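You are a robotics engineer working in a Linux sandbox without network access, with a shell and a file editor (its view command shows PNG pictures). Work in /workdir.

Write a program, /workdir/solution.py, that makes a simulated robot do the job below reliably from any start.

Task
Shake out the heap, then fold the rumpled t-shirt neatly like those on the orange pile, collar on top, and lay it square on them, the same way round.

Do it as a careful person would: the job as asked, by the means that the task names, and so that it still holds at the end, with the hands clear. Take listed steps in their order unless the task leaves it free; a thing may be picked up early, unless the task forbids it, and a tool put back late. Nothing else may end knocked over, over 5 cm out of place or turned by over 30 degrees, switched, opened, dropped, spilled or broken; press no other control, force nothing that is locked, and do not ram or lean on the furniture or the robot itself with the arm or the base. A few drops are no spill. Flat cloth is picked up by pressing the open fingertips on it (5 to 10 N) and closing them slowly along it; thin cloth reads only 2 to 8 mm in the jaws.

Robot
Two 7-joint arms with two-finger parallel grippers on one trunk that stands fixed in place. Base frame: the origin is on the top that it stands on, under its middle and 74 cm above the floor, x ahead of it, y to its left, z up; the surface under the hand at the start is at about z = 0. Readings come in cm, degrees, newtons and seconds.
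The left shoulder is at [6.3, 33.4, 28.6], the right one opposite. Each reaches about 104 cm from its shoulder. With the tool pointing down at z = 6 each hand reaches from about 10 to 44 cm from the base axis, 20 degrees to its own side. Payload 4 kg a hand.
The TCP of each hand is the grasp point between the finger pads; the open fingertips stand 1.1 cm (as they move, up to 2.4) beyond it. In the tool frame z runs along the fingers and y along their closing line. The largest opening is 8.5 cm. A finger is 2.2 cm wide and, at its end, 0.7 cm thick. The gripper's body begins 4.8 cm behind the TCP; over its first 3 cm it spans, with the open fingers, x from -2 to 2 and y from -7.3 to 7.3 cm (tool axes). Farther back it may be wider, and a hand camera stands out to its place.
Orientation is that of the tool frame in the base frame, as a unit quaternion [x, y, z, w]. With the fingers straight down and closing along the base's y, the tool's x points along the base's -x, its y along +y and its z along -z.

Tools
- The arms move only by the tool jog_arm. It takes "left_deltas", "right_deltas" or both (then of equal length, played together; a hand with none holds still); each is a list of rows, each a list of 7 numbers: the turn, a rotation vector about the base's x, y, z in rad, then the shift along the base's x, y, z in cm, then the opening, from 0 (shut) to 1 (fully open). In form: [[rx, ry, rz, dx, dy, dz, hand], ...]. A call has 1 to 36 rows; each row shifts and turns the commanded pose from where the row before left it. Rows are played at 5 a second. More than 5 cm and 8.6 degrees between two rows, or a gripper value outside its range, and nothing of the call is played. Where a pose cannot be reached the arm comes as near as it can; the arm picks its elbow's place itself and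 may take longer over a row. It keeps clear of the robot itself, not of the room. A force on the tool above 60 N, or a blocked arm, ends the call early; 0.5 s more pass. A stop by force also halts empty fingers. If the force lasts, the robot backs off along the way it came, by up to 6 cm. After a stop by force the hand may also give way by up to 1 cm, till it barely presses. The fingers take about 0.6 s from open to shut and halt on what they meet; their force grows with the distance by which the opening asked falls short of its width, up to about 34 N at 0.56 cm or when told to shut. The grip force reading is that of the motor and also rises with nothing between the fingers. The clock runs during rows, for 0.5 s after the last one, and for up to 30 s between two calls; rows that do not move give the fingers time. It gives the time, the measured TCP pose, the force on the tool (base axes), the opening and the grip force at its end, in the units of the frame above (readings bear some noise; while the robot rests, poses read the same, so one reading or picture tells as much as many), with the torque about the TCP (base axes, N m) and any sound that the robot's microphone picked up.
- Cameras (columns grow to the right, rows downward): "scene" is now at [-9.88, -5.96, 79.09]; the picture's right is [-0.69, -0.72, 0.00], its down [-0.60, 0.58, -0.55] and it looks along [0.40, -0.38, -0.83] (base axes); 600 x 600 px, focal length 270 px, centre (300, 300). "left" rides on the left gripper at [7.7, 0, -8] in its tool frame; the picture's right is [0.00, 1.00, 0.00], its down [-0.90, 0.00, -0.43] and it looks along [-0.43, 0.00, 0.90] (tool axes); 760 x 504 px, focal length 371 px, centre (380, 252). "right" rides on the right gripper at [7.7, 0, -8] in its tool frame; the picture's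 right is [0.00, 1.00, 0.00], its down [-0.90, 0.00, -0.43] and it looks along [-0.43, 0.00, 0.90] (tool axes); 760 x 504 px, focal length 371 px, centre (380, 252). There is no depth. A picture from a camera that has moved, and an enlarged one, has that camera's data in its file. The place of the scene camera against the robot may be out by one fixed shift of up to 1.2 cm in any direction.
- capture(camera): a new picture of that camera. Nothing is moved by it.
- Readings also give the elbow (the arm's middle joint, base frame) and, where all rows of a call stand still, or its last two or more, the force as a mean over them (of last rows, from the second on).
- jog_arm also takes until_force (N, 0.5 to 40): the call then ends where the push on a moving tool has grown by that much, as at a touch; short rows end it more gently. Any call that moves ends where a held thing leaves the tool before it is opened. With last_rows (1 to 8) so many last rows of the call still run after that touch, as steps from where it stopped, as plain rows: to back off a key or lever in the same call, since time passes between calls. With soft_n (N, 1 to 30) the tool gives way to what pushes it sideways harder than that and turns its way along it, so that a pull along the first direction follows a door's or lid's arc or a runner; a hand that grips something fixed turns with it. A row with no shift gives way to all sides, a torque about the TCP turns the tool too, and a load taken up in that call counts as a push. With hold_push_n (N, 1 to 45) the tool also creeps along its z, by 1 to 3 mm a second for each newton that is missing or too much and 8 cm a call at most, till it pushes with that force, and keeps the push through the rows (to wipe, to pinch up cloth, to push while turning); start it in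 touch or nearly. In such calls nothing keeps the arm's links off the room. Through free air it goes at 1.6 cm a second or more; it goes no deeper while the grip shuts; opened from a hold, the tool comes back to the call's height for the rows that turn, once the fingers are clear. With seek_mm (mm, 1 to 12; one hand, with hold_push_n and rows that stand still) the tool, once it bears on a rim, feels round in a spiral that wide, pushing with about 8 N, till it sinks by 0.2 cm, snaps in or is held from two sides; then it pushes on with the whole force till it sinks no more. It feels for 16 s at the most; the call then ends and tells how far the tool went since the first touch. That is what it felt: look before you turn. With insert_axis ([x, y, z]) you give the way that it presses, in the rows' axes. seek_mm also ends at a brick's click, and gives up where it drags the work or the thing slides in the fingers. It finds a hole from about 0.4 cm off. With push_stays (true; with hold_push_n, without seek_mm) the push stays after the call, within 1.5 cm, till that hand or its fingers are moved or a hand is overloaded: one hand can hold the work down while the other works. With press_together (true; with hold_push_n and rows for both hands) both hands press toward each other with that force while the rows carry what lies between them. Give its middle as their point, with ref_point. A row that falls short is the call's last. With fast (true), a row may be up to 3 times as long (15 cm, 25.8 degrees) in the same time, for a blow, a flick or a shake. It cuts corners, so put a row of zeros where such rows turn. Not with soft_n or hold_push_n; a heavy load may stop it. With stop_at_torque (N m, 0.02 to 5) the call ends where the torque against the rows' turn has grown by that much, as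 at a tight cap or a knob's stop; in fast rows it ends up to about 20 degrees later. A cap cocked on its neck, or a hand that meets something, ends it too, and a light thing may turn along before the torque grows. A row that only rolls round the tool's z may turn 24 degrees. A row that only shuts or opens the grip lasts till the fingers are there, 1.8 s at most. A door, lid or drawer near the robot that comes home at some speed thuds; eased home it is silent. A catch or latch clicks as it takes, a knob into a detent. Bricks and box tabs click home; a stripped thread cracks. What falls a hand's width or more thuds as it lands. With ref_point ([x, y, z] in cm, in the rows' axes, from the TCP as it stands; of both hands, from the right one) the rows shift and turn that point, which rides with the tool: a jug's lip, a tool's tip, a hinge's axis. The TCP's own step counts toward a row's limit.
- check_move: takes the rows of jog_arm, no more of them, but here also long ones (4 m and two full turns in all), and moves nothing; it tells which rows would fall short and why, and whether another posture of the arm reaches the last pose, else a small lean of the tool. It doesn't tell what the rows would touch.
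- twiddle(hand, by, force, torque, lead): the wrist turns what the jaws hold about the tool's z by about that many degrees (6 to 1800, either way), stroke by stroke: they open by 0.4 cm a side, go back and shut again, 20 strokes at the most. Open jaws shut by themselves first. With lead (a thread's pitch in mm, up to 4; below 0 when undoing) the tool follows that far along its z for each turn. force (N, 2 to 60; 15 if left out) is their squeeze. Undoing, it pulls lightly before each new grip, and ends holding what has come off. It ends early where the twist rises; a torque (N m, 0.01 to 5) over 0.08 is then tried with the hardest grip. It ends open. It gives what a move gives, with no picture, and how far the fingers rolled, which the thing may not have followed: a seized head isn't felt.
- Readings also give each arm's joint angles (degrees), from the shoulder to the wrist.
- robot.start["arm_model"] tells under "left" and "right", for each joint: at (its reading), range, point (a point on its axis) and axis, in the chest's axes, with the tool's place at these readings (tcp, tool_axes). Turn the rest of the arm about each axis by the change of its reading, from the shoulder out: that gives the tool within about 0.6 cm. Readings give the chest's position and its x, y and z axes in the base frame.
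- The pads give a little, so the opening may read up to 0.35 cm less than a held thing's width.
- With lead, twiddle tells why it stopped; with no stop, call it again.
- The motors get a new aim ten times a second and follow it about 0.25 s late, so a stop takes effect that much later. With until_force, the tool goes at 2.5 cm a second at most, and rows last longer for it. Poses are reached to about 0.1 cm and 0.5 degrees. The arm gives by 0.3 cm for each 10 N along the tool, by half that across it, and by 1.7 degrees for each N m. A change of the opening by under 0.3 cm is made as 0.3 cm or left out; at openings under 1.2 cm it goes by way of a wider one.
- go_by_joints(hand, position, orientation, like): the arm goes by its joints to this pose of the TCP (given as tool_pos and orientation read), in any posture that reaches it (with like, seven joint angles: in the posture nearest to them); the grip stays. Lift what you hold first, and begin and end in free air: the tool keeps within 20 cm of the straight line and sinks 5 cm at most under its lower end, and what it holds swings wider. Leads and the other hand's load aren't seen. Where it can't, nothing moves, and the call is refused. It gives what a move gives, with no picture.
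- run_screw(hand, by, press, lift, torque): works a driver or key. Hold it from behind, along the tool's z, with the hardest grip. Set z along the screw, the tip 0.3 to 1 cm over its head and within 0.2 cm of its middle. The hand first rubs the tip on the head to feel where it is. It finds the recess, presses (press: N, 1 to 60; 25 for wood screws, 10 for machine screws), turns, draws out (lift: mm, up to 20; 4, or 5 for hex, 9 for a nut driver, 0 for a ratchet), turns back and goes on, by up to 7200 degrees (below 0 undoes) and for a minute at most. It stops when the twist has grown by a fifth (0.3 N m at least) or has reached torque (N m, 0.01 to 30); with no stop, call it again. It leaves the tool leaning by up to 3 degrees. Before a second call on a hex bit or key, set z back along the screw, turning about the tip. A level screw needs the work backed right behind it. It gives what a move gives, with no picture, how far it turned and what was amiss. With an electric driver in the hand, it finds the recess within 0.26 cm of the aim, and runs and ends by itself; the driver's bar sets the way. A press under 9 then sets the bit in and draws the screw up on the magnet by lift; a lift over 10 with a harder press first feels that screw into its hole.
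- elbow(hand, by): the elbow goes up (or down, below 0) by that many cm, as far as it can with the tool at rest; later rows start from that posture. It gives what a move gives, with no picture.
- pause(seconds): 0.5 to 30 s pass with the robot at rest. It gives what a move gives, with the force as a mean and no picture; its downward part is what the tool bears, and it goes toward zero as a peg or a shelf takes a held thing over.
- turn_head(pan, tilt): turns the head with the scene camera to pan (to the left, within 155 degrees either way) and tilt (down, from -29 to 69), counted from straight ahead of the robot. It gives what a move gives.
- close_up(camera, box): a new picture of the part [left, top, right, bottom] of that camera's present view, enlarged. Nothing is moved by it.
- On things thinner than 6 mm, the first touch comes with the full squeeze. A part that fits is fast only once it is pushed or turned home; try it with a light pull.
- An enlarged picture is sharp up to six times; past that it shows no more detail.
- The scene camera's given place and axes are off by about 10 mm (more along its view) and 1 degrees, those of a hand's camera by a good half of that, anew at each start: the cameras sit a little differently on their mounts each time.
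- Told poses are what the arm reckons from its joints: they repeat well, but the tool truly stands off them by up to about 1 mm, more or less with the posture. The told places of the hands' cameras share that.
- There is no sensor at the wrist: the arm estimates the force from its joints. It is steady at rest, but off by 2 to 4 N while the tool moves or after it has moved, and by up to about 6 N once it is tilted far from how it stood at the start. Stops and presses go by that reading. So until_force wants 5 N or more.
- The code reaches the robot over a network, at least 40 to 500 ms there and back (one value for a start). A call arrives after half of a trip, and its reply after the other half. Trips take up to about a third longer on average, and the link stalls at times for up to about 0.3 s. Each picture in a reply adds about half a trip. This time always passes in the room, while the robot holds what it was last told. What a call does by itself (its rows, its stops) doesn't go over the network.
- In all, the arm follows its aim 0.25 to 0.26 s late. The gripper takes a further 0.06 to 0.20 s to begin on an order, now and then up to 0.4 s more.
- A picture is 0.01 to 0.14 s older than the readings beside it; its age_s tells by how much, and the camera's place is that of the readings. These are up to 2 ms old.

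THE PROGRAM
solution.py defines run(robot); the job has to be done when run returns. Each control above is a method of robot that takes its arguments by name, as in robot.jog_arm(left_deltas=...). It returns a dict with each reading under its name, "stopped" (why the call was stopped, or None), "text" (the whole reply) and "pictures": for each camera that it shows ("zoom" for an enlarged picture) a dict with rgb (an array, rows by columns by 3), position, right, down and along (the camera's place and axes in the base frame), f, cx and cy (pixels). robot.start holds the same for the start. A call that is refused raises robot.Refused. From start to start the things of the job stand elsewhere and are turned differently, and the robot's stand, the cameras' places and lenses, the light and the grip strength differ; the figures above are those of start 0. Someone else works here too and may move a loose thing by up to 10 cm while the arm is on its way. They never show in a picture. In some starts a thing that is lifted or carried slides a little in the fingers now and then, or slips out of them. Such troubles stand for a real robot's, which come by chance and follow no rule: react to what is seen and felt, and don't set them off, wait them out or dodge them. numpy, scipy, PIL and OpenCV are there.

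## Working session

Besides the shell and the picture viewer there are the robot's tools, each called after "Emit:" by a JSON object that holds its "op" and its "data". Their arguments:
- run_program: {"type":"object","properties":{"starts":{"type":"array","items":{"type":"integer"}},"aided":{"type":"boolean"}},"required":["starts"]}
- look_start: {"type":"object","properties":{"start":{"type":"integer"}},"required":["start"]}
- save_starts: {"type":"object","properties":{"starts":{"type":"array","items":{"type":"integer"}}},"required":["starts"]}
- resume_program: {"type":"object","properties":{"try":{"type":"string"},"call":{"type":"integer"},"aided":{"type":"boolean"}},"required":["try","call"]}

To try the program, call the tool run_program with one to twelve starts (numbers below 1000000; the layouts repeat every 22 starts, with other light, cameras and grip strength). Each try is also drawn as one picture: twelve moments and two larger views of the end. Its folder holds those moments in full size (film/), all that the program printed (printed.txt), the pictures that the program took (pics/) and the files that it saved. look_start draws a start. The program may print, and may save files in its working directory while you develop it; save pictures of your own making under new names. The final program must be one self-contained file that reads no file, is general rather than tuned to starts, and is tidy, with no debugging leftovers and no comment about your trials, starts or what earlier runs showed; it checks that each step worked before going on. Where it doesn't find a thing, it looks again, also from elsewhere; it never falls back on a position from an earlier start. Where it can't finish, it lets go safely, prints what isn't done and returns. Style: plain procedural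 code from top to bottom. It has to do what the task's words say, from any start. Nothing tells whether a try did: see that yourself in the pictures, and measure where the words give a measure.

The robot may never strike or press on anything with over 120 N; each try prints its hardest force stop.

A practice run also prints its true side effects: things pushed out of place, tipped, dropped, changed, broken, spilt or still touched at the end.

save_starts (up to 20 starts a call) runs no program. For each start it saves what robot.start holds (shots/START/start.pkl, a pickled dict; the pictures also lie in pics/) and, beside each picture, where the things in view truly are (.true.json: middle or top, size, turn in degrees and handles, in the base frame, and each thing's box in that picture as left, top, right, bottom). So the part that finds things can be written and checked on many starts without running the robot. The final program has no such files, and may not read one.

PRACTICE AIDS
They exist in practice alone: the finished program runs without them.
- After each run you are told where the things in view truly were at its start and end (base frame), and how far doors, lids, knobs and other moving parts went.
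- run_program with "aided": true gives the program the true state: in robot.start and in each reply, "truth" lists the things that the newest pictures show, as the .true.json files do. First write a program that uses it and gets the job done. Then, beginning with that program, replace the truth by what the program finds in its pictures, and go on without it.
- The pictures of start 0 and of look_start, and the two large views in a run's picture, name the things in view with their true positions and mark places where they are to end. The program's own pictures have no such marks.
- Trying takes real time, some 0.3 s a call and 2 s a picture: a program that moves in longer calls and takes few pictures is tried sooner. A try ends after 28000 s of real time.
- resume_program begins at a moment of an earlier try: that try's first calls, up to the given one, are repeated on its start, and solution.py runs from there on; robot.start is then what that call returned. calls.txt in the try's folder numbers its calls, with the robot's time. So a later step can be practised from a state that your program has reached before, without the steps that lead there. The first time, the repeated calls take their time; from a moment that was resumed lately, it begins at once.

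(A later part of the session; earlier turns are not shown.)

```bash
cd /workdir; for f in src/1*.py src/2*.py src/3*.py src/4*.py; do echo "#### $f"; cat $f; done
```

```text
#### src/10_basics.py
import cv2
import numpy as np
from itertools import islice
from scipy.ndimage import distance_transform_edt, map_coordinates
from scipy.optimize import least_squares
from scipy.spatial.transform import Rotation
from scipy.stats import theilslopes
from types import SimpleNamespace

HANDS = ("left", "right")
OTHER = {"left": "right", "right": "left"}
SIGNS = {"left": 1, "right": -1}
UP = np.array([0.0, 0.0, 1.0])

# What the program knows so far: the robot, its last reading, the room, the pile and the cameras' mounts.
known = SimpleNamespace()


class Failed(Exception):
    """A step did not work."""


def unit(degrees):
    a = np.radians(degrees)
    return np.stack([np.cos(a), np.sin(a)], -1)


def angle(v):
    v = np.asarray(v)
    return np.degrees(np.arctan2(v[..., 1], v[..., 0]))


def wrap(degrees):
    return (degrees + 180) % 360 - 180


def length(v):
    return np.linalg.norm(v, axis=-1)


def normed(v):
    return v / np.maximum(length(v), 1e-9)[..., None]


def at(xy, z):
    """Points of the table's plan, raised to the height z."""
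    xy = np.asarray(xy, float)[..., :2]
    return np.concatenate([xy, np.broadcast_to(z, xy.shape[:-1])[..., None]], -1)


def placed(points, frames):
    """Points given in a frame's own axes, in the base frame; a frame is [x, y, heading of its x axis]."""
    points, frames = np.asarray(points, float), np.asarray(frames, float)[..., None, :]
    xy = frames[..., :2] + points[:, :1] * unit(frames[..., 2]) + points[:, 1:2] * unit(frames[..., 2] + 90)
    return xy if points.shape[1] == 2 else at(xy, points[:, 2])


def within(xy, frame):
    """Points of the base frame in the axes of the frame."""
    return (np.asarray(xy)[..., :2] - frame[:2]) @ unit(frame[2] + np.array([0, 90])).T


#### src/20_camera.py
# ---------------------------------------------------------------- cameras and the room

TABLE_WIDTH = 70.0


def corrected(pic, mount):
    """The picture with its camera shifted (cm) and turned (degrees) along the camera's own axes."""
    told = np.array([pic["right"], pic["down"], pic["along"]], float)
    right, down, along = Rotation.from_rotvec(np.radians(mount[3:])).as_matrix() @ told
    return dict(pic, position=pic["position"] + mount[:3] @ told, right=right, down=down, along=along)


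def project(pic, points):
    d = np.asarray(points, float) - pic["position"]
    depth = np.maximum(d @ pic["along"], 1e-3)
    return np.stack([pic["cx"] - 0.5 + pic["f"] * (d @ pic["right"]) / depth,
                     pic["cy"] - 0.5 + pic["f"] * (d @ pic["down"]) / depth], -1)


def ray(pic, pixels):
    pixels = np.asarray(pixels, float) + 0.5
    return (pic["along"] + (pixels[..., :1] - pic["cx"]) / pic["f"] * pic["right"]
            + (pixels[..., 1:] - pic["cy"]) / pic["f"] * pic["down"])


def sample(image, pixels, outside=0):
    pixels = np.clip(pixels, -1e4, 1e4).astype(np.float32)
    return cv2.remap(image, pixels[..., 0], pixels[..., 1], cv2.INTER_LINEAR, borderValue=outside)


def redness(rgb):
    """About 0 on grey things and 0.4 or more on orange cloth, whatever the light."""
    rgb = cv2.GaussianBlur(rgb.astype(np.float32), (0, 0), 0.8)
    return (rgb[..., 0] - rgb[..., 2]) / (rgb[..., 0] + rgb[..., 2] + 12)


def grey_brightness(pic):
    """Log brightness of the picture; NaN on and near cloth and the robot."""
    light = cv2.GaussianBlur(pic["rgb"].astype(np.float32).mean(2), (0, 0), 0.8)
    hidden = (redness(pic["rgb"]) > 0.25) | pic["robot"]
    hidden = cv2.dilate(hidden.astype(np.uint8), np.ones((7, 7))) > 0
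    return np.where(hidden, np.nan, np.log(light + 5)).astype(np.float32)


def find_corner(pics):
    """The heading of the back wall and the distances of the back and end walls, roughly."""
    grid = np.stack(np.meshgrid(*[np.arange(-110, 110, 0.5)] * 2), -1)
    votes = []
    for pic in pics:
        plan = sample(grey_brightness(pic), project(pic, at(grid, 0)), np.nan)
        dy, dx = np.gradient(cv2.GaussianBlur(plan, (0, 0), 1.0), 0.5)
        edge = np.hypot(dx, dy) > 0.03
        votes.append(np.c_[grid[edge], angle(np.c_[dx[edge], dy[edge]]), np.minimum(np.hypot(dx, dy)[edge], 0.15)])
    votes = np.vstack(votes)
    distances = np.arange(15, 110, 0.5)

    def strongest_line(votes, heading):
        v = votes[abs(wrap(votes[:, 2] - heading)) < 6]
        weight = np.histogram(v[:, :2] @ unit(heading), distances, weights=v[:, 3])[0]
        weight = np.convolve(weight, [1, 2, 3, 3, 3, 2, 1], "same")
        return weight.max(), distances[weight.argmax()]

    corners = []
    for heading in range(360):
        weight, back = strongest_line(votes, heading)
        on_table = abs(back - votes[:, :2] @ unit(heading) - TABLE_WIDTH / 2) < TABLE_WIDTH / 2 - 4
        end_weight, end = strongest_line(votes[on_table], heading + 90)
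        corners.append((weight * end_weight, heading, back, end))
    return np.array(max(corners)[1:])


def wall_foot(room, wall, along, beyond=0.0):
    """Points where the table meets the back (0) or end (1) wall, so far from their corner."""
    normal, side = unit(room[0] + 90 * wall), unit(room[0] + 90 - 90 * wall)
    xy = (room[1 + wall] + np.asarray(beyond))[..., None] * normal + (room[2 - wall] - along)[..., None] * side
    return at(xy, 0)


def edge_pixels(pic, light, room, wall, reach):
    """Pixels within reach (cm) of a wall's foot at which the dark table gives way to the light wall."""
    along = np.arange(2.0, (130, 62)[wall], 1.0)
    beyond = np.arange(-reach - 1, reach + 1, 0.05)
    pixels = project(pic, wall_foot(room, wall, along[:, None], beyond[None]))
    rise = np.gradient(cv2.GaussianBlur(sample(light, pixels, np.nan), (0, 0), 2.5, sigmaY=0.01), 0.05, axis=1)
    rise = np.nan_to_num(rise, nan=-1)[:, 16:-16]
    best = rise.argmax(1)
    rows = np.flatnonzero((rise.max(1) > 0.2) & (best > 0) & (best < rise.shape[1] - 1))
    return pixels[rows, best[rows] + 16]


def calibrate(shots, room):
    """Fit the walls and the three cameras' mounts so that all pictures agree on the walls' feet."""
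    cameras = ("scene",) + HANDS
    spread = np.array([[0.9] * 3 + [0.7] * 3, [0.4] * 3 + [0.4] * 3, [0.4] * 3 + [0.4] * 3])
    lights = [grey_brightness(pic) for _, pic in shots]
    x = np.r_[room, np.zeros(18)]

    def views(x):
        return [corrected(pic, x[3:].reshape(3, 6)[cameras.index(name)]) for name, pic in shots]

    def misfit(x, edges):
        pics, out = views(x), [x[3:] / spread.ravel()]
        for shot, wall, pixels in edges:
            ends = wall_foot(x, wall, np.array([0.0, 50.0])) - pics[shot]["position"]
            off = normed(ray(pics[shot], pixels)) @ normed(np.cross(*ends)) / 0.004
            out.append(off / np.sqrt(1 + (off / 2) ** 2))
        return np.concatenate(out)

    for reach in (5, 2.5, 1.2):
        edges = [(i, wall, edge_pixels(pic, lights[i], x, wall, reach))
                 for i, pic in enumerate(views(x)) for wall in (0, 1)]
        x = least_squares(misfit, x, args=([e for e in edges if len(e[2]) > 6],), max_nfev=25).x
    return x[:3], dict(zip(cameras, x[3:].reshape(3, 6)))


#### src/30_arms.py
# ---------------------------------------------------------------- the arms' geometry
# A pose is [x, y, z, yaw, lean x, lean y, opening]: yaw is the heading of the hand's camera side, the lean is
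# how far (degrees) and which way the fingers point off straight down, and the opening is in cm.

UPPER_ARM, FOREARM, HAND = 42.1, 31.4, 31.0
FULL_OPENING, PINCH_OPENING = 8.5, 3.5
# Balls (x, y, z, radius) in the tool's frame that cover the hand; the first four open with the fingers.
HAND_BALLS = np.array([[0, 0.3, 1.0, 1.2], [0, -0.3, 1.0, 1.2], [0, 1.5, -2.5, 1.7], [0, -1.5, -2.5, 1.7],
                       [0, 5.2, -7, 2.0], [0, -5.2, -7, 2.0], [0, 0, -9, 4.0], [8.3, 0, -9.2, 3.0],
                       [5, 2.7, -15.5, 2.6], [5, -2.7, -15.5, 2.6], [0, 0, -15, 4.5], [0, 0, -23, 5.2],
                       [0, 0, -HAND, 7.0]])
RADII = np.r_[HAND_BALLS[:, 3], 6.0, 6.0, 7.5, 6.5, 6.5, 6.5]
ELBOW_DRIFT = np.r_[np.zeros(len(HAND_BALLS)), 1.0, 2.0, 3.0, 1.0]  # more room for an elbow that is not known
LEANS = np.vstack([[0, 0]] + [tilt * unit(np.arange(0, 360, 360 / n)) for tilt, n in
                              ((10, 8), (20, 12), (30, 16), (42, 16), (55, 16), (70, 20), (85, 20))])


def changed(pose, shift=(0, 0, 0), opening=None):
    """The pose, shifted and with another opening."""
    pose = np.array(pose, float)
    pose[..., :3] += shift
    if opening is not None:
        pose[..., 6] = opening
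    return pose


def tool_turn(poses):
    poses = np.atleast_2d(poses)
    zero = np.zeros(len(poses))
    return (Rotation.from_rotvec(np.radians(np.c_[poses[:, 5], -poses[:, 4], zero]))
            * Rotation.from_rotvec(np.radians(np.c_[zero, zero, poses[:, 3]])) * Rotation.from_quat([1, 0, 0, 0]))


def poses_of(places, turns, opening):
    """Poses for the TCP's places and the tool's turns."""
    fingers = turns.apply(UP).reshape(-1, 3)
    lean = normed(fingers[:, :2]) * np.degrees(np.arccos(np.clip(-fingers[:, 2:], -1, 1)))
    upright = Rotation.from_rotvec(np.radians(np.c_[-lean[:, 1], lean[:, 0], 0 * lean[:, 0]])) * turns
    return np.c_[np.reshape(places, (-1, 3)), angle(upright.apply([1, 0, 0])), lean, np.full(len(lean), opening)]


def chain(hand, joints):
    """For rows of joint angles: a point on each joint's axis, the axes, and the tool's place and turn."""
    model, joints = known.model[hand], np.atleast_2d(joints)
    turn, shift, points, axes = np.eye(3)[None], known.chest[None], [], []
    for point, axis, change in zip(model["point"], model["axis"], np.radians(joints - model["at"]).T):
        step = Rotation.from_rotvec(change[:, None] * normed(axis)).as_matrix()
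        place = turn @ point + shift
        turn = turn @ step
        shift = place - turn @ point
        points.append(turn @ point + shift)
        axes.append(turn @ axis)
    return np.stack(points, 1), np.stack(axes, 1), turn @ model["tcp"] + shift, turn @ model["tool_axes"].T


def stepped(hand, joints, pose, free=1.0):
    """The joint angles after the smallest move of the free joints toward the pose, which is how the arm moves."""
    points, axes, tcp, turn = chain(hand, joints)
    slopes = np.concatenate([np.cross(axes, tcp[:, None] - points), 30 * axes], 2).transpose(0, 2, 1) * free
    error = np.c_[pose[:3] - tcp, 30 * (tool_turn(pose) * Rotation.from_matrix(turn).inv()).as_rotvec()]
    step = np.degrees(np.linalg.pinv(slopes, 1e-3) @ error[..., None])[..., 0]
    return joints + step / np.maximum(abs(step).max(1, keepdims=True) / 25, 1)


def postures(hand, pose):
    """Joint angles that reach the pose with the elbow straight up, and swung a little to either side."""
    heading = angle(arm_shape(hand, pose)[0][0, len(HAND_BALLS) - 1] - known.shoulder[hand])
    ways = np.sign(known.model[hand]["axis"][:, 2])
    joints = np.array([[heading * ways[0], 25, twist, 85, 0, 75, (pose[3] - heading) * ways[6]]
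                       for twist in (0, -20, 20, -40, 40)])
    for _ in range(14):
        joints = stepped(hand, joints, pose, np.arange(7) != 2)
    return joints[length(chain(hand, joints)[2] - pose[:3]) < 0.5]


def arm_shape(hand, poses, joints=None):
    """The balls that cover the arm at each pose, and the room (about cm) that its joints have left.

    Without joint angles, the elbow is taken to point straight up.
    """
    poses = np.atleast_2d(poses)
    axes, shoulder = tool_turn(poses).as_matrix(), known.shoulder[hand]
    local = np.tile(HAND_BALLS[:, :3], (len(poses), 1, 1))
    local[:, :4, 1] += np.sign(HAND_BALLS[:4, 1]) * poses[:, 6:] / 2
    balls = poses[:, None, :3] + local @ axes.transpose(0, 2, 1)
    wrist = balls[:, -1]
    if joints is None:
        span, out = length(wrist - shoulder), normed(wrist - shoulder)
        cos = np.clip((UPPER_ARM ** 2 + span ** 2 - FOREARM ** 2) / (2 * UPPER_ARM * span), -1, 1)[:, None]
        elbow = shoulder + UPPER_ARM * (cos * out + np.sqrt(1 - cos ** 2) * normed(UP - out[:, 2:] * out))
        forearm, heading = normed(wrist - elbow), angle(out)
        bend = np.degrees(np.arccos(np.clip((forearm * axes[:, :, 2]).sum(1), -1, 1)))
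        hinge = np.cross(forearm, axes[:, :, 2])
        roll = angle(np.c_[-(hinge * axes[:, :, 1]).sum(1), (hinge * axes[:, :, 0]).sum(1)])
        roll = poses[:, 3] - heading + wrap(roll - poses[:, 3] + heading)
        forward = ((elbow - shoulder)[:, :2] * unit(heading)).sum(1)
        room = np.minimum.reduce([72.5 - span, span - 25, (114 - bend) / 3, (bend - 12) / 3, (166 - abs(roll)) / 5,
                                  length(wrist[:, :2] - shoulder[:2]) - 12, (135 - abs(heading)) / 5,
                                  (forward + 22) / 6])
    else:
        elbow, (low, high) = chain(hand, joints)[0][:, 3], known.model[hand]["range"].T
        room = np.atleast_2d(np.minimum(joints - low, high - joints)).min(1) / 3
    links = [wrist + (elbow - wrist) * k for k in (1 / 3, 2 / 3, 1)]
    links += [elbow + (shoulder - elbow) * k for k in (1 / 3, 2 / 3, 1)]
    return np.concatenate([balls, np.stack(links, 1)], 1), room


def present_shape(hand):
    return arm_shape(hand, known.pose[hand], np.array(known.reading[hand + "_joint angles"]))[0]


def wall_distances(xy):
    """How far points are from the back wall and from the end wall."""
    xy = np.asarray(xy)[..., :2]
    return known.room[1] - xy @ unit(known.room[0]), known.room[2] - xy @ unit(known.room[0] + 90)


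def gaps(balls, radii, others, other_radii):
    d = balls[..., :, None, :] - others[..., None, :, :]
    return (np.sqrt(np.einsum("...i,...i", d, d)) - radii[:, None] - other_radii).min((-1, -2))


def pile_distance(xy):
    beyond = abs(within(xy, known.pile)) - known.pile_size / 2
    return length(np.maximum(beyond, 0)) + np.minimum(beyond.max(-1), 0)


def room_clearance(balls, drift=0.0):
    """The least room (cm) between an arm's balls and the walls, the table and the pile."""
    moving, radii, n = balls[:, :-2], RADII[:-2], len(HAND_BALLS)
    rooms = [np.minimum(*wall_distances(moving)) - radii - drift, (moving[..., 2] - radii)[:, 4:] - 1]
    if known.pile is not None:
        rooms.append(np.maximum(pile_distance(moving[:, 2:n]), moving[:, 2:n, 2] - known.pile_top) - radii[2:n] + 1.5)
    return np.hstack(rooms).min(1)


def clearance(hand, poses, other_balls=None, joints=None):
    """The least room (about cm) that each pose leaves: to joint limits, the room, the trunk and both arms."""
    balls, play_left = arm_shape(hand, poses, joints)
    moving, radii, n = balls[:, :-2], RADII[:-2], len(HAND_BALLS)
    trunk = np.hypot(np.maximum(abs(moving[..., 0] + 2) - 4, 0), moving[..., 1]) - 5 - radii
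    rooms = [play_left, room_clearance(balls, ELBOW_DRIFT if joints is None else 0), trunk.min(1),
             gaps(balls[:, :n], RADII[:n], balls[:, -2:], RADII[-2:])]
    for shoulder in known.shoulder.values():
        above = np.maximum(moving[:, :n, 2] - shoulder[2], 0)
        rooms.append((np.hypot(length(moving[:, :n, :2] - shoulder[:2]), above) - 5 - radii[:n]).min(1))
    if other_balls is not None:
        rooms.append(gaps(balls[:, 4:-1], RADII[4:-1], other_balls[..., 4:, :], RADII[4:]) - 1)
    return np.minimum.reduce(rooms)


def between(poses, count):
    """The path through the poses with so many steps to each leg."""
    poses = np.asarray(poses, float)
    part = np.arange(1, count + 1)[:, None] / count
    steps = poses[..., :-1, None, :] + part * np.diff(poses, axis=-2)[..., None, :]
    return steps.reshape(*poses.shape[:-2], -1, poses.shape[-1])


def other_shape(hand, paths):
    """The balls of the other arm: along its path if it has one, else where it is."""
    return arm_shape(OTHER[hand], paths[OTHER[hand]])[0] if OTHER[hand] in paths else present_shape(OTHER[hand])


def path_clearance(paths):
    """The least room along the hands' paths (of equal length); a hand without one stays where it is."""
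    dense = {h: between(paths[h], 4) for h in paths}
    return min(clearance(h, dense[h], other_shape(h, dense)).min() for h in paths)


def strain(room):
    return np.maximum(3.5 - room, 0) ** 2 + 40 * np.maximum(1 - room, 0)


def opened(poses, outward, opening=PINCH_OPENING):
    """The poses with the fingers open, the inner one where the shut fingertips were."""
    poses = np.atleast_2d(poses)
    _, across, along = tool_turn(poses).as_matrix().transpose(2, 0, 1)
    sweep = across * np.sign(across[:, :2] @ unit(outward))[:, None] * opening / 2
    return changed(poses, sweep + along * (finger_length(0) - finger_length(opening)), opening)


def best_leans(hand, points, yaws, outward, others):
    """For the best of the yaws: (cost, poses) with the shut fingertips at the points, leaning only as needed.

    With an outward heading the path starts with a pinch, which needs both fingertips level.
    """
    best = (np.inf, None)
    for yaw, extra in sorted(yaws, key=lambda option: option[1]):
        if extra > best[0]:
            break
        first = known.pose[hand][None, 4:6] if outward is None else np.arange(-40, 41, 10)[:, None] * unit(yaw[0])
        total, before, came, stages = np.zeros(len(first)), first, [], []
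        for i, point in enumerate(points):
            leans = np.vstack([first, LEANS[length(LEANS) < 45 + 1.5 * point[2]]]) if i else first
            poses = np.c_[np.tile([*point, yaw[i]], (len(leans), 1)), leans, np.zeros(len(leans))]
            poses[:, :3] = hand_point(poses)
            room = clearance(hand, poses if i or outward is None else opened(poses, outward),
                             None if others is None else others[i % len(others)])
            change = length(leans[:, None] - before[None])
            ways = total + 0.12 * change + 0.002 * change ** 2
            came.append(ways.argmin(1))
            total, before = ways.min(1) + strain(room) + (0.02 if i else 0.08) * length(leans), leans
            stages.append(poses)
            if total.min() + extra > best[0]:
                break
        else:
            picks = [int(total.argmin())]
            for step in came[:0:-1]:
                picks.insert(0, step[picks[0]])
            best = total.min() + extra, np.array([stage[k] for stage, k in zip(stages, picks)])
    return best


def finger_length(opening):
    """How far the fingertips stand beyond the TCP."""
    return np.minimum(np.sqrt(5.71 ** 2 - (np.asarray(opening) / 2 - 0.49) ** 2) - 3.2, 2.45)


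def hand_point(tip_poses):
    """Where the TCP is when the fingertips are at the pose's point; leaning tips stand on their lower edge."""
    tip_poses = np.atleast_2d(tip_poses)
    axes = tool_turn(tip_poses).as_matrix()
    return (tip_poses[:, :3] - finger_length(tip_poses[:, 6:]) * axes[:, :, 2]
            + 0.9 * abs(axes[:, 2, :1]) * UP)


def yaw_choices(hand, point, closing, slack):
    """(yaw, cost) for each way to have the fingers close within slack degrees of a heading."""
    heading = angle(point[:2] - known.shoulder[hand][:2])
    yaws = []
    for off in np.arange(-slack, slack + 1, 15 if slack < 60 else 30):
        for side in (90, -90):
            yaw = heading + wrap(closing + off + side - heading)
            if abs(yaw - heading) < 165:
                yaws.append((yaw, 0.08 * abs(off) * (slack < 90) + 0.015 * abs(yaw - heading)))
    return yaws


def plan_strokes(points, outward=None, slack=15, turn=0.0):
    """(cost, poses) for one or both hands' fingertips to run through their points together.

    The hands turn by about turn (in all, or up to each point). With outward, the heading from the cloth to its
    edge, the first points are pinches; without, the hands go on from where they are.
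    """
    paths, costs = {}, {}
    for hand in (list(points) * 2)[:2 * len(points) - 1]:
        other, part = OTHER[hand], np.linspace(0, 1, len(points[hand]))
        turns = turn * part if np.isscalar(turn) else np.asarray(turn)
        in_the_way = other in paths or (other not in points and not known.pose[other][6])
        if outward is None:
            yaws = [(known.pose[hand][3] + turns + off * part, 0.06 * abs(off))
                    for off in range(-slack, slack + 1, 30 if slack > 15 else 15)]
        else:
            yaws = [(yaw + turns, cost) for yaw, cost in yaw_choices(hand, points[hand][0], outward, slack)]
        costs[hand], paths[hand] = best_leans(hand, np.asarray(points[hand], float), yaws, outward,
                                              other_shape(hand, paths) if in_the_way else None)
    return sum(costs.values()), paths
#### src/40_moves.py
# ---------------------------------------------------------------- moving

def measured_pose(hand, near_yaw):
    pose = poses_of(known.reading[hand + "_tool_pos"], Rotation.from_quat(known.reading[hand + "_orientation"]),
                    min(known.reading[hand + "_width"], FULL_OPENING))[0]
    pose[3] = near_yaw + wrap(pose[3] - near_yaw)
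    return pose


def joints_now(hand):
    return np.array(known.reading[hand + "_joint angles"])


def fingertips(hand):
    pose = known.pose[hand]
    return 2 * pose[:3] - hand_point(pose)[0]


def rows_through(paths, step=4.8, turn=8.0):
    """The hands' paths, cut into equal numbers of poses a row apart."""
    counts = np.max([np.maximum(length(np.diff(path[:, :3], axis=0)) / step, length(np.diff(path[:, 3:6], axis=0)) / turn)
                     for path in paths.values()], 0)
    counts = np.maximum(np.ceil(counts - 1e-6), 1).astype(int)
    return {h: np.vstack([path[:1]] + [between(path[i:i + 2], n) for i, n in enumerate(counts)])
            for h, path in paths.items()}


def from_here(paths):
    return {h: np.vstack([known.pose[h], path]) for h, path in paths.items()}


def foreseen(hand, starts, poses):
    """The joint angles at each of the poses (first axis) for each start, as the elbow drifts on the way."""
    joints = [np.atleast_2d(starts)]
    for pose in between(poses, 2):
        joints.append(stepped(hand, joints[-1], pose))
    return np.array(joints[::2])


def foreseen_room(hand, starts, rows):
    """The room that the arm will have at each row, for each of its starting postures, and its joint angles."""
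    other, joints = OTHER[hand], foreseen(hand, starts, rows[hand])
    beside = present_shape(other)
    if other in rows:
        beside = arm_shape(other, rows[other], foreseen(other, joints_now(other), rows[other])[:, 0])[0]
    return np.array([clearance(hand, rows[hand], beside, joints[:, k]) for k in range(joints.shape[1])]), joints


def swing_room(hand, posture):
    """The room that the arm has while its joints go straight to the posture."""
    joints = between([joints_now(hand), posture], 12)
    places, turns = chain(hand, joints)[2:]
    poses = poses_of(places, Rotation.from_matrix(turns), known.pose[hand][6])
    strayed = length(places - known.pose[hand][:3]).max()
    return min(clearance(hand, poses, present_shape(OTHER[hand]), joints).min(), places[:, 2].min() - 5,
               (20 if known.pose[hand][6] else 6) - strayed)


def ready_elbows(paths):
    """In free air: give each arm the posture from which its elbow keeps clearest along the paths. True if they do."""
    count = len(next(iter(paths.values())))
    rows = rows_through(from_here({**paths, **{h: [known.pose[h]] * count for h in HANDS if h not in paths}}))
    for hand in rows:
        pose = known.pose[hand]
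        starts = np.vstack([joints_now(hand)] + [p for p in postures(hand, pose) if swing_room(hand, p) > 1])
        room, joints = foreseen_room(hand, starts, rows)
        cost = strain(room).max(1) + 0.05 * np.maximum(abs(joints[[0, -1], :, 2]) - 45, 0).sum(0)
        best = np.argmin(cost + (2.5 + 0.01 * abs(starts[:, 2])) * (np.arange(len(starts)) > 0))
        if best:
            log('   reset',hand,starts[0],'->',starts[best],room.min(1),cost)
            try:
                known.reading = known.robot.go_by_joints(hand=hand, position=pose[:3].tolist(), like=starts[best].tolist(),
                                                         orientation=tool_turn(pose).as_quat()[0].tolist())
            except known.robot.Refused as e:
                log('   refused',e)
                continue
            pose[:6] = measured_pose(hand, pose[3])[:6]
    return not any(len(tight_rows(foreseen_room(h, joints_now(h), rows)[0][0])) for h in paths)


def tight_rows(room):
    return np.flatnonzero(room < min(-0.3, room[0] - 0.4))


def safe_rows(rows):
    """How many rows can be played before an arm comes too near the room. Elbows are raised where that helps."""
    count = len(next(iter(rows.values()))) - 1
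    for hand in rows:
        for last_try in (False, True):
            room, joints = foreseen_room(hand, joints_now(hand), rows)
            tight = tight_rows(room[0])
            if not len(tight) or abs(joints[tight[0], 0, 2]) < 30:
                break
            if tight[0] > 4:
                count = min(count, tight[0] - 3)
            if tight[0] > 4 or last_try or abs(joints[0, 0, 2]) < 25:
                break
            log('   raise',hand,tight)
            known.reading = known.robot.elbow(hand=hand, by=15)
        count = min([count, *(tight_rows(room_clearance(arm_shape(hand, rows[hand], joints[:, 0])[0])) - 1)])
    if count < 1:
        raise Failed("an arm would come too near something")
    return int(count)


def play(paths, step=4.8, **options):
    """Play the hands' lists of poses together, in rows of at most step cm. True if they were carried out."""
    rows = rows_through(from_here(paths), step, 24.0 if options.get("fast") else 8.0)
    while len(next(iter(rows.values()))) > 1:
        count, deltas = safe_rows({h: poses[:37] for h, poses in rows.items()}), {}
        for hand, poses in rows.items():
            turns = tool_turn(poses[:count + 1])
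            deltas[hand + "_deltas"] = np.c_[(turns[1:] * turns[:-1].inv()).as_rotvec(),
                                             np.diff(poses[:count + 1, :3], axis=0),
                                             np.clip(poses[1:count + 1, 6] / FULL_OPENING, 0, 1)].tolist()
            rows[hand], known.pose[hand] = poses[count:], poses[count].copy()
        known.reading = known.robot.jog_arm(**deltas, **options)
        for hand in paths:
            known.pose[hand][:6] = measured_pose(hand, known.pose[hand][3])[:6]
        if known.reading["stopped"] or "out of reach" in known.reading["text"]:
            return False
    return True


def duration(paths):
    """About how many rows the paths (poses along the last axis but one) take."""
    legs = np.diff(paths, axis=-2)
    return np.maximum(length(legs[..., :3]) / 4.8, length(legs[..., 3:6]) / 8).sum(-1)


def detours(hand, goal, count):
    """The straight way to the goal and random ways round, each through two poses in between."""
    rng, start, shoulder = np.random.default_rng(count), known.pose[hand], known.shoulder[hand][:2]
    ways = np.tile(start + np.array([[0], [1 / 3], [2 / 3], [1]]) * (goal - start), (count, 1, 1))
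    size = np.linspace(0, 1, count)[:, None, None]
    part = np.sort(rng.random((count, 2, 1)), 1)
    ways[1:, 1:3, 3:6] = (start + part * (goal - start))[1:, :, 3:6]
    ends = np.array([start[:2], goal[:2]]) - shoulder
    ways[1::2, 1:3, :2] = shoulder + np.linspace(*length(ends), 4)[1:3, None] * unit(np.linspace(*angle(ends), 4)[1:3])
    ways[:, 1:3, :3] += size * (rng.normal(0, 11, (count, 1, 3)) + rng.normal(0, 5, (count, 2, 3)))
    ways[:, 1:3, 4:6] += size * rng.normal(0, 10, (count, 1, 2))
    ways[:, 1:3, 2] = np.maximum(ways[:, 1:3, 2], min(start[2], goal[2]))
    return ways


def clear_ways(goals):
    """Clear ways for the hands to go to their goals together, the quickest first."""
    first, last = (path_clearance({h: [end[h]] * 2 for h in goals}) for end in (known.pose, goals))
    needed = np.interp(np.arange(21), [0, 7, 13, 20], np.minimum([first - 0.3, 1.5, 1.5, max(last - 0.3, -1)], 1.5))
    for count in (1, 40, 250):
        ways = {h: detours(h, goals[h], count) for h in goals}
        dense = {h: between(ways[h], 7).reshape(-1, 7) for h in goals}
        room = np.min([clearance(h, dense[h], other_shape(h, dense)).reshape(count, -1) for h in goals], 0)
        for k in np.argsort(np.max([duration(w) for w in ways.values()], 0)):
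            if (room[k] > needed).all() and (k or count == 1):
                yield {h: ways[h][k, 1 if k else 3:] for h in goals}


def travel(goals):
    """Bring hands to their goal poses through free air: together if they can, else one after the other."""
    for way in islice(clear_ways(goals), 4):
        if ready_elbows(way):
            if not play(way):
                raise Failed("a hand was held up on its way")
            return
    for hand in HANDS if len(goals) == 2 else ():
        if path_clearance({hand: [goals[hand]] * 2}) > 0 and any(clear_ways({hand: goals[hand]})):
            travel({hand: goals[hand]})
            return travel({OTHER[hand]: goals[OTHER[hand]]})
    raise Failed("no clear way for the hands")


def begin(robot):
    """Note the robot's shoulders and where its hands are."""
    known.robot, known.reading = robot, robot.start
    known.chest = np.array(robot.start["chest position"])
    known.model = model = {h: {k: np.array(v) for k, v in robot.start["arm_model"][h].items()} for h in HANDS}
    known.shoulder = {h: known.chest + [*model[h]["point"][0][:2], model[h]["point"][1][2]] for h in HANDS}
    known.pose, known.pile = {}, None
    for hand in HANDS:
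        heading = angle(robot.start[hand + "_tool_pos"] - known.shoulder[hand])
        known.pose[hand] = measured_pose(hand, heading + joints_now(hand)[6] * model[hand]["axis"][6][2])
    known.mount = {camera: np.zeros(6) for camera in ("scene",) + HANDS}
```

```bash
cd /workdir; for f in src/5*.py src/6*.py; do echo "#### $f"; cat $f; done
```

```text
#### src/50_looking.py
# ---------------------------------------------------------------- looking

PIXEL = 0.25  # cm, in plan views
CAMERA_PLACE = np.array([7.7, 0.0, -8.0])
CAMERA_SIGHT = np.array([-0.2, 0.0, 0.98])  # the middle of what the fingers leave free of a hand camera's view


def with_robot(pic, camera):
    """The picture with a mask of what the robot may hide in it."""
    balls = [between([[0, 0, 0, 6], [0, 0, 6, 6], [-1, 0, 26, 5.5], [-4, 0, 34, 3], [-11, 0, 56, 3]], 8)]
    for hand in HANDS:
        shape = np.c_[present_shape(hand)[0], RADII]
        own = len(HAND_BALLS) if hand == camera else 0
        links = np.vstack([shape[[-8, -7, -4, -1]], [*at(shape[-1], 3), 5.0]])
        balls += [shape[own:len(HAND_BALLS)], between(links[2:] if own else links, 8)]
    balls = np.vstack(balls)
    depth = (balls[:, :3] - pic["position"]) @ pic["along"]
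    balls, depth = balls[depth > balls[:, 3] + 2], depth[depth > balls[:, 3] + 2]
    rim = normed(np.cross(balls[:, None, :3] - pic["position"], at(unit(np.arange(0, 360, 20)), 0) @ [
        pic["right"], pic["down"], pic["along"]]))
    mask = np.zeros(pic["rgb"].shape[:2], np.uint8)
    for outline in project(pic, balls[:, None, :3] + (balls[:, None, 3:] + 0.4) * rim):
        cv2.fillConvexPoly(mask, np.clip(outline, -8000, 8000).astype(np.int32), 1)
    if camera != "scene":
        half = known.pose[camera][6] / 2
        to_camera = np.array([[0, 1, 0], [-0.903, 0, -0.43], [-0.43, 0, 0.903]]) * 1.0
        for side in (1, -1):
            finger = [[x, side * y, z] for x in (-1.6, 1.6) for y, z in
                      ((half - 0.5, 3), (half + 1.5, 3), (half + 3.5, -2), (8, -5), (0, -5), (half - 0.5, -3.5))]
            seen = (finger - CAMERA_PLACE) @ to_camera.T
            outline = [pic["cx"], pic["cy"]] + pic["f"] * seen[:, :2] / seen[:, 2:]
            cv2.fillConvexPoly(mask, cv2.convexHull(outline.astype(np.int32)), 1)
    return dict(pic, robot=(mask > 0) & (redness(pic["rgb"]) < 0.3))


def take_picture(camera, points=None):
    """A new picture; of the scene camera, the part that holds the points can be had enlarged."""
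    if points is None:
        pic = known.robot.capture(camera=camera)["pictures"][camera]
    else:
        pixels = project(known.scene, points)
        middle, size = (pixels.min(0) + pixels.max(0)) / 2, min(np.ptp(pixels, axis=0).max() / 2 + 4, 299)
        middle = np.clip(middle, size, 600 - size)
        box = [int(v) for v in (*(middle - size), *(middle + size))]
        pic = known.robot.close_up(camera=camera, box=box)["pictures"]["zoom"]
    return with_robot(corrected(pic, known.mount[camera]), camera)


def square(middle, size, step=PIXEL):
    steps = np.arange(-size / 2, size / 2, step)
    return np.stack(np.meshgrid(steps, steps), -1) + np.asarray(middle)[:2]


def view_of(pic, points):
    """What the picture shows at a grid of points: the colours, and what is seen and what is cloth."""
    pixels = project(pic, points)
    seen = sample((~pic["robot"]).astype(np.uint8), pixels) > 0
    return SimpleNamespace(rgb=sample(pic["rgb"], pixels), seen=seen, pic=pic, xy=points[..., :2], z=points[0, 0, 2],
                           cloth=seen & (sample(redness(pic["rgb"]), pixels) > 0.33))


def plan_view(pic, middle, size, z):
    """The picture as seen from straight above at the height z."""
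    return view_of(pic, at(square(middle, size), z))


def disc(radius):
    size = 2 * int(round(radius / PIXEL)) + 1
    return cv2.getStructuringElement(cv2.MORPH_ELLIPSE, (size, size))


def blobs(mask, least=15):
    """The mask's patches of at least so many square cm, holes filled, the largest first."""
    mask = cv2.morphologyEx(mask.astype(np.uint8), cv2.MORPH_CLOSE, disc(0.5))
    outlines = sorted(cv2.findContours(mask, cv2.RETR_EXTERNAL, cv2.CHAIN_APPROX_NONE)[0], key=cv2.contourArea)
    return [cv2.drawContours(np.zeros_like(mask), [o], 0, 1, -1) > 0
            for o in outlines[::-1] if cv2.contourArea(o) * PIXEL ** 2 >= least]


def viewing_pose(hand, target, distance, goals, not_yaws=(), slant=0.06):
    """A pose from which the hand's camera sees the target; slant is the cost of a degree off straight down."""
    heading = angle(target[:2] - known.shoulder[hand][:2])
    poses = np.array([[0, 0, 0, heading + roll, *lean, FULL_OPENING] for roll in range(-150, 151, 20)
                      for lean in LEANS[length(LEANS) < 60]])
    axes = tool_turn(poses).as_matrix()
    sight = axes @ CAMERA_SIGHT
    poses[:, :3] = target - distance * sight - axes @ CAMERA_PLACE
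    other = other_shape(hand, goals)
    cost = (strain(clearance(hand, poses, other) - 1) + slant * np.degrees(np.arccos(-sight[:, 2]))
            + 0.1 * duration(np.stack([0 * poses + known.pose[hand], poses], 1)))
    for yaw in not_yaws:
        cost += 0.2 * np.maximum(70 - abs(wrap(poses[:, 3] - yaw)), 0)
    return poses[cost.argmin()]


def aim_head(target):
    d = np.asarray(target) - known.scene["position"]
    known.reading = known.robot.turn_head(pan=float(angle(d)),
                                          tilt=float(min(angle([length(d[:2]), -d[2]]), 65)))
    known.scene = take_picture("scene")


def survey():
    """Find the walls and set the cameras right against each other. Gives the pictures that were taken."""
    shots = [(camera, with_robot(pic, camera)) for camera, pic in known.robot.start["pictures"].items()]
    known.scene = dict(shots)["scene"]
    known.room = find_corner([pic for _, pic in shots])
    yaws = {h: [known.pose[h][3]] for h in HANDS}
    for along in (20, 35):
        goals = {}
        for hand in HANDS:
            side = wall_distances(known.shoulder[hand])[1] > wall_distances(known.shoulder[OTHER[hand]])[1]
            target = wall_foot(known.room, 0, along + 30.0 * side, -16.0)
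            goals[hand] = viewing_pose(hand, target, 45, goals, yaws[hand], 0.02)
            yaws[hand].append(goals[hand][3])
        travel(goals)
        shots += [(hand, take_picture(hand)) for hand in HANDS]
        aim_head(at((wall_foot(known.room, 0, 0.0)[:2] * (0.7 if along == 20 else 0.25) + [10, 0]), 0))
        shots.append(("scene", known.scene))
    known.room, known.mount = calibrate(shots, known.room)
    known.scene = corrected(known.scene, known.mount["scene"])
    return [(camera, corrected(pic, known.mount[camera])) for camera, pic in shots]


#### src/60_table.py
# ---------------------------------------------------------------- the pile and the free table

def common_view(pics, middle, size, z):
    """The plan view in which cloth is only what every picture that sees the place shows as cloth."""
    views = [plan_view(pic, middle, size, z) for pic in pics]
    seen = np.sum([view.seen for view in views], 0)
    cloth = np.sum([view.cloth for view in views], 0)
    back, end = wall_distances(views[0].xy)
    on_table = (back > 0) & (end > 0) & (back < TABLE_WIDTH + 5)
    return SimpleNamespace(xy=views[0].xy, seen=seen > 0, cloth=on_table & (cloth > 0.8 * seen))


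def solid(mask):
    return np.any(blobs(mask) + [mask], 0)


def printed(view, blob):
    """The white print within a patch of cloth."""
    inner = cv2.erode(blob.astype(np.uint8), disc(1.0)) > 0
    return inner & view.seen & (redness(view.rgb) < 0.3) & (view.rgb.mean(2) > np.median(view.rgb[blob].mean(1)))


def box_of(view, blob):
    """The frame (x along the longer sides) and the size of the box round a patch, and how well it fills it."""
    blob = cv2.morphologyEx(blob.astype(np.uint8), cv2.MORPH_OPEN, disc(1.0)) > 0
    middle, size, turn = cv2.minAreaRect(view.xy[blob].astype(np.float32))
    frame = np.array([*middle, turn + 90 * (size[1] > size[0])])
    return frame, np.array(sorted(size)[::-1]), blob.sum() * PIXEL ** 2 / np.prod(size)


def table_room(xy):
    """How far points are from the table's edges, from what stands on it and from what that hides of it."""
    xy, eye = np.asarray(xy)[..., :2], known.scene["position"]
    back, end = wall_distances(xy)
    rooms = [back, end, TABLE_WIDTH - back, known.room[2] + 32 - end, xy[..., 0] + 2, pile_distance(xy)]
    for post in [known.chest, *known.shoulder.values()]:
        shadow = (post[:2] - eye[:2]) * post[2] / (eye[2] - post[2])
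        along = np.clip((xy - post[:2]) @ shadow / (shadow @ shadow), 0, 1)
        rooms.append(length(xy - post[:2] - along[..., None] * shadow) - 5.5)
    return np.minimum.reduce(rooms)


def map_reach():
    """For each hand, the most room that it can have with its fingertips at each point of a grid over the table."""
    grid = np.stack(np.meshgrid(np.arange(-20, 92, 4.0), np.arange(-88, 92, 4.0), np.arange(0, 80, 20.0),
                                indexing="ij"), -1)
    back, end = wall_distances(grid)
    known.reach = {}
    for hand in HANDS:
        near = (np.minimum(back, end) > -3) & (back < TABLE_WIDTH + 15) & (length(grid - known.shoulder[hand]) < 95)
        points = grid[near]
        heading = angle(points - known.shoulder[hand])
        best = np.full(len(points), -6.0)
        for tilt, way in [(0, 0)] + [(t, w) for t in (25, 50, 75) for w in (0, -50, 50, -100, 100, 180)]:
            for roll in (0, -70, 70, -140, 140):
                rows = np.flatnonzero((best < 4 - 0.025 * tilt) & (tilt < 30 + 1.5 * points[:, 2]))
                poses = np.c_[points[rows], heading[rows] + roll, tilt * unit(heading[rows] + way), 0 * rows]
                poses[:, :3] = hand_point(poses)
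                best[rows] = np.maximum(best[rows], np.minimum(clearance(hand, poses), 4.5) - 0.025 * tilt)
        known.reach[hand] = np.full(grid.shape[:3], -6.0)
        known.reach[hand][near] = best


def reach_cost(hand, points):
    cells = (np.asarray(points) - [-20, -88, 0]) / [4, 4, 20]
    return strain(map_coordinates(known.reach[hand], np.moveaxis(cells, -1, 0), order=1, mode="nearest") - 0.5)


def pair_cost(left, right):
    """The cost of the two hands running through these points: for their reach, and for coming near each other."""
    part = np.array([1.0, 0.75, 0.5])[:, None]
    arms = [known.shoulder[h][:2] + part * (p[..., None, :2] - known.shoulder[h][:2]) for h, p in zip(HANDS, (left, right))]
    gap = length(arms[0][..., :, None, :] - arms[1][..., None, :, :]).min((-1, -2))
    crossing = 0.15 * np.maximum(20 - gap, 0) ** 2 + 0.3 * np.maximum(right[..., 1] - left[..., 1], 0)
    return reach_cost("left", left).max(-1) + reach_cost("right", right).max(-1) + crossing.max(-1)


def covered(outline):
    """Points a few cm apart that cover the polygon."""
    outline = np.array(outline, float)
    rim = np.vstack([between([a, b], int(length(b - a) / 6) + 1) for a, b in zip(outline, np.roll(outline, -1, 0))])
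    return np.vstack([rim] + [rim.mean(0) + part * (rim[::n] - rim.mean(0)) for part, n in ((0.7, 2), (0.35, 4))])


def best_frames(lying, reach, count=1, margin=3.0):
    """(cost, frame) of the best places for a motion that leaves cloth within the outline; reach gives its own cost."""
    lying = np.asarray(lying, float)
    spots = np.stack(np.meshgrid(np.arange(-20, 90, 2.0), np.arange(-80, 80, 2.0)), -1).reshape(-1, 2)
    spots = spots[table_room(spots) > 4]
    frames = np.c_[np.repeat(spots, 36, 0), np.tile(np.arange(0, 360, 10), len(spots))]
    frames[:, :2] = placed(-lying.mean(0, keepdims=True), frames)[:, 0]
    room = table_room(placed(lying, frames)).min(1)
    frames = frames[room > min(room.max(), margin) - 9]
    cost = reach(frames)
    kept = np.argsort(cost)[:4000]
    frames, room = frames[kept], table_room(placed(covered(lying), frames[kept]))
    cost = cost[kept] + 0.25 * np.maximum(margin - room.min(1), 0) ** 2 + np.maximum(-room, 0).sum(1)
    cost -= 0.05 * room.min(1)
    middles, best = placed(lying.mean(0, keepdims=True), frames)[:, 0], []
    for _ in range(count):
        k = cost.argmin()
        best.append((cost[k], frames[k]))
        cost[length(middles - middles[k]) + abs(wrap(frames[:, 2] - frames[k, 2])) / 4 < 5] = np.inf
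    return best


def resting_pose(hand, beside, spots=()):
    """(cost, pose): a pose well clear of the other arm at the poses beside, which hides few of the spots."""
    poses = np.array([[*at(known.shoulder[hand][:2] + out * unit(heading), z), heading + roll, *(tilt * unit(heading)),
                       PINCH_OPENING]
                      for out, z, tilt in ((30, 22, 0), (40, 22, 0), (34, 36, 0), (52, 45, 45), (24, 42, 0), (50, 72, 75))
                      for heading in range(-100, 101, 10) for roll in (-80, 0, 80)])
    room = np.min([clearance(hand, poses, other) for other in arm_shape(OTHER[hand], beside)[0]], 0)
    cost = strain(room - 1) + 0.15 * duration(np.stack([0 * poses + known.pose[hand], poses], 1))
    cost += 0.1 * np.maximum(20 - SIGNS[hand] * poses[:, 1], 0)
    if len(spots):
        balls = arm_shape(hand, poses)[0] - known.scene["position"]
        along = balls @ normed(spots - known.scene["position"]).T
        cost += 120 * (length(balls)[..., None] ** 2 - along ** 2 < (RADII[:, None] + 1) ** 2).any(1).mean(1)
    return cost.min(), poses[cost.argmin()]


def make_way(hand, path):
    """Take the other hand, if it is free, out of the way of this hand's path."""
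    other, path = OTHER[hand], np.vstack([path[0], between(path, 2)])
    beside = clearance(hand, path, present_shape(other))
    if known.pose[other][6] and (beside < np.minimum(clearance(hand, path), 6)).any():
        travel({other: resting_pose(other, np.vstack([known.pose[hand], path]))[1]})


def look_down(target, size, z, hands=HANDS, distance=42):
    """A plan view round the target from whichever of the free hands can look down on it best."""
    target = at(target, z)
    hand = min(hands, key=lambda h: reach_cost(h, target[None] + 30 * UP)[0] + 0.05 * length(target - known.pose[h][:3]))
    goals, other = {}, OTHER[hand]
    if other in hands and length(known.pose[other][:2] - target[:2]) < 0.5 * size + 10:
        goals[other] = resting_pose(other, [[*at(target, 30), angle(target - known.shoulder[hand]), 0, 0, 8]])[1]
    goals[hand] = viewing_pose(hand, target, distance, goals)
    travel(goals)
    return plan_view(take_picture(hand), target, size, z)


def stand_back(middle, radius):
    """Take both arms out of the scene camera's sight of the table round the middle."""
    spots = at(middle[:2] + covered(radius * unit(np.arange(0, 360, 45))), 0)
    spots, goals = spots[table_room(spots) > 0], {"left": np.array([36, 55, 22, 35, 0, 0, 0])}
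    for hand in HANDS[::-1]:
        goals[hand] = resting_pose(hand, goals[OTHER[hand]], spots)[1]
    travel(goals)


def watch(middle, size, z):
    """A plan view round the middle from the scene camera, with both arms out of its sight."""
    middle = at(middle, z)
    stand_back(middle, 0.4 * size)
    if normed(middle - known.scene["position"]) @ known.scene["along"] < 0.94:
        aim_head(middle)
    return plan_view(take_picture("scene", middle + at(0.5 * size * unit(np.arange(0, 360, 30)), 0)), middle, size, z)


def print_height(pics, middle):
    """The height at which the pictures agree best on what lies round the middle."""
    heights, agreement = np.arange(0.6, 10, 0.2), []
    for z in heights:
        views = [plan_view(pic, middle, 14, z) for pic in pics]
        greys = [redness(view.rgb).ravel() for view in views if view.seen.mean() > 0.9]
        agreement.append(np.corrcoef(greys).mean() if len(greys) > 1 else 0)
    return heights[np.argmax(agreement)]


def measure_pile(view, heap):
    """Note the pile's frame (x toward its collar) and size from a plan view at the height of its top."""
    own = length(view.xy - view.xy.mean((0, 1))) < length(view.xy - heap) + 4
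    found = blobs(cv2.morphologyEx(solid(view.cloth & own).astype(np.uint8), cv2.MORPH_OPEN, disc(3)), 250)
    if not found or not printed(view, found[0]).any():
        raise Failed("the pile was not seen")
    known.pile, known.pile_size, _ = box_of(view, found[0])
    if within(view.xy[printed(view, found[0])], known.pile)[:, 0].mean() > 0:
        known.pile[2] += 180
    log('pile',known.pile,known.pile_size); dbg(view,'pile',found[0])


def find_pile_and_heap(pics):
    """Tell the pile from the heap, measure the pile from above, and give the heap's middle."""
    view = common_view(pics, (30, 0), 170, 3.0)
    cores = blobs(cv2.morphologyEx(solid(view.cloth).astype(np.uint8), cv2.MORPH_OPEN, disc(4)), 120)
    if len(cores) < 2:
        raise Failed("the pile and the heap were not both seen")
    cores = sorted(cores[:2], key=lambda blob: -box_of(view, blob)[2] * blob.sum() ** 0.25)
    pile, heap = (view.xy[blob].mean(0) for blob in cores)
    close = look_down(pile, 44, 4.0).pic
    known.pile_top = print_height([close] + pics, pile)
    measure_pile(plan_view(close, pile, 44, known.pile_top), heap)
    return heap
```

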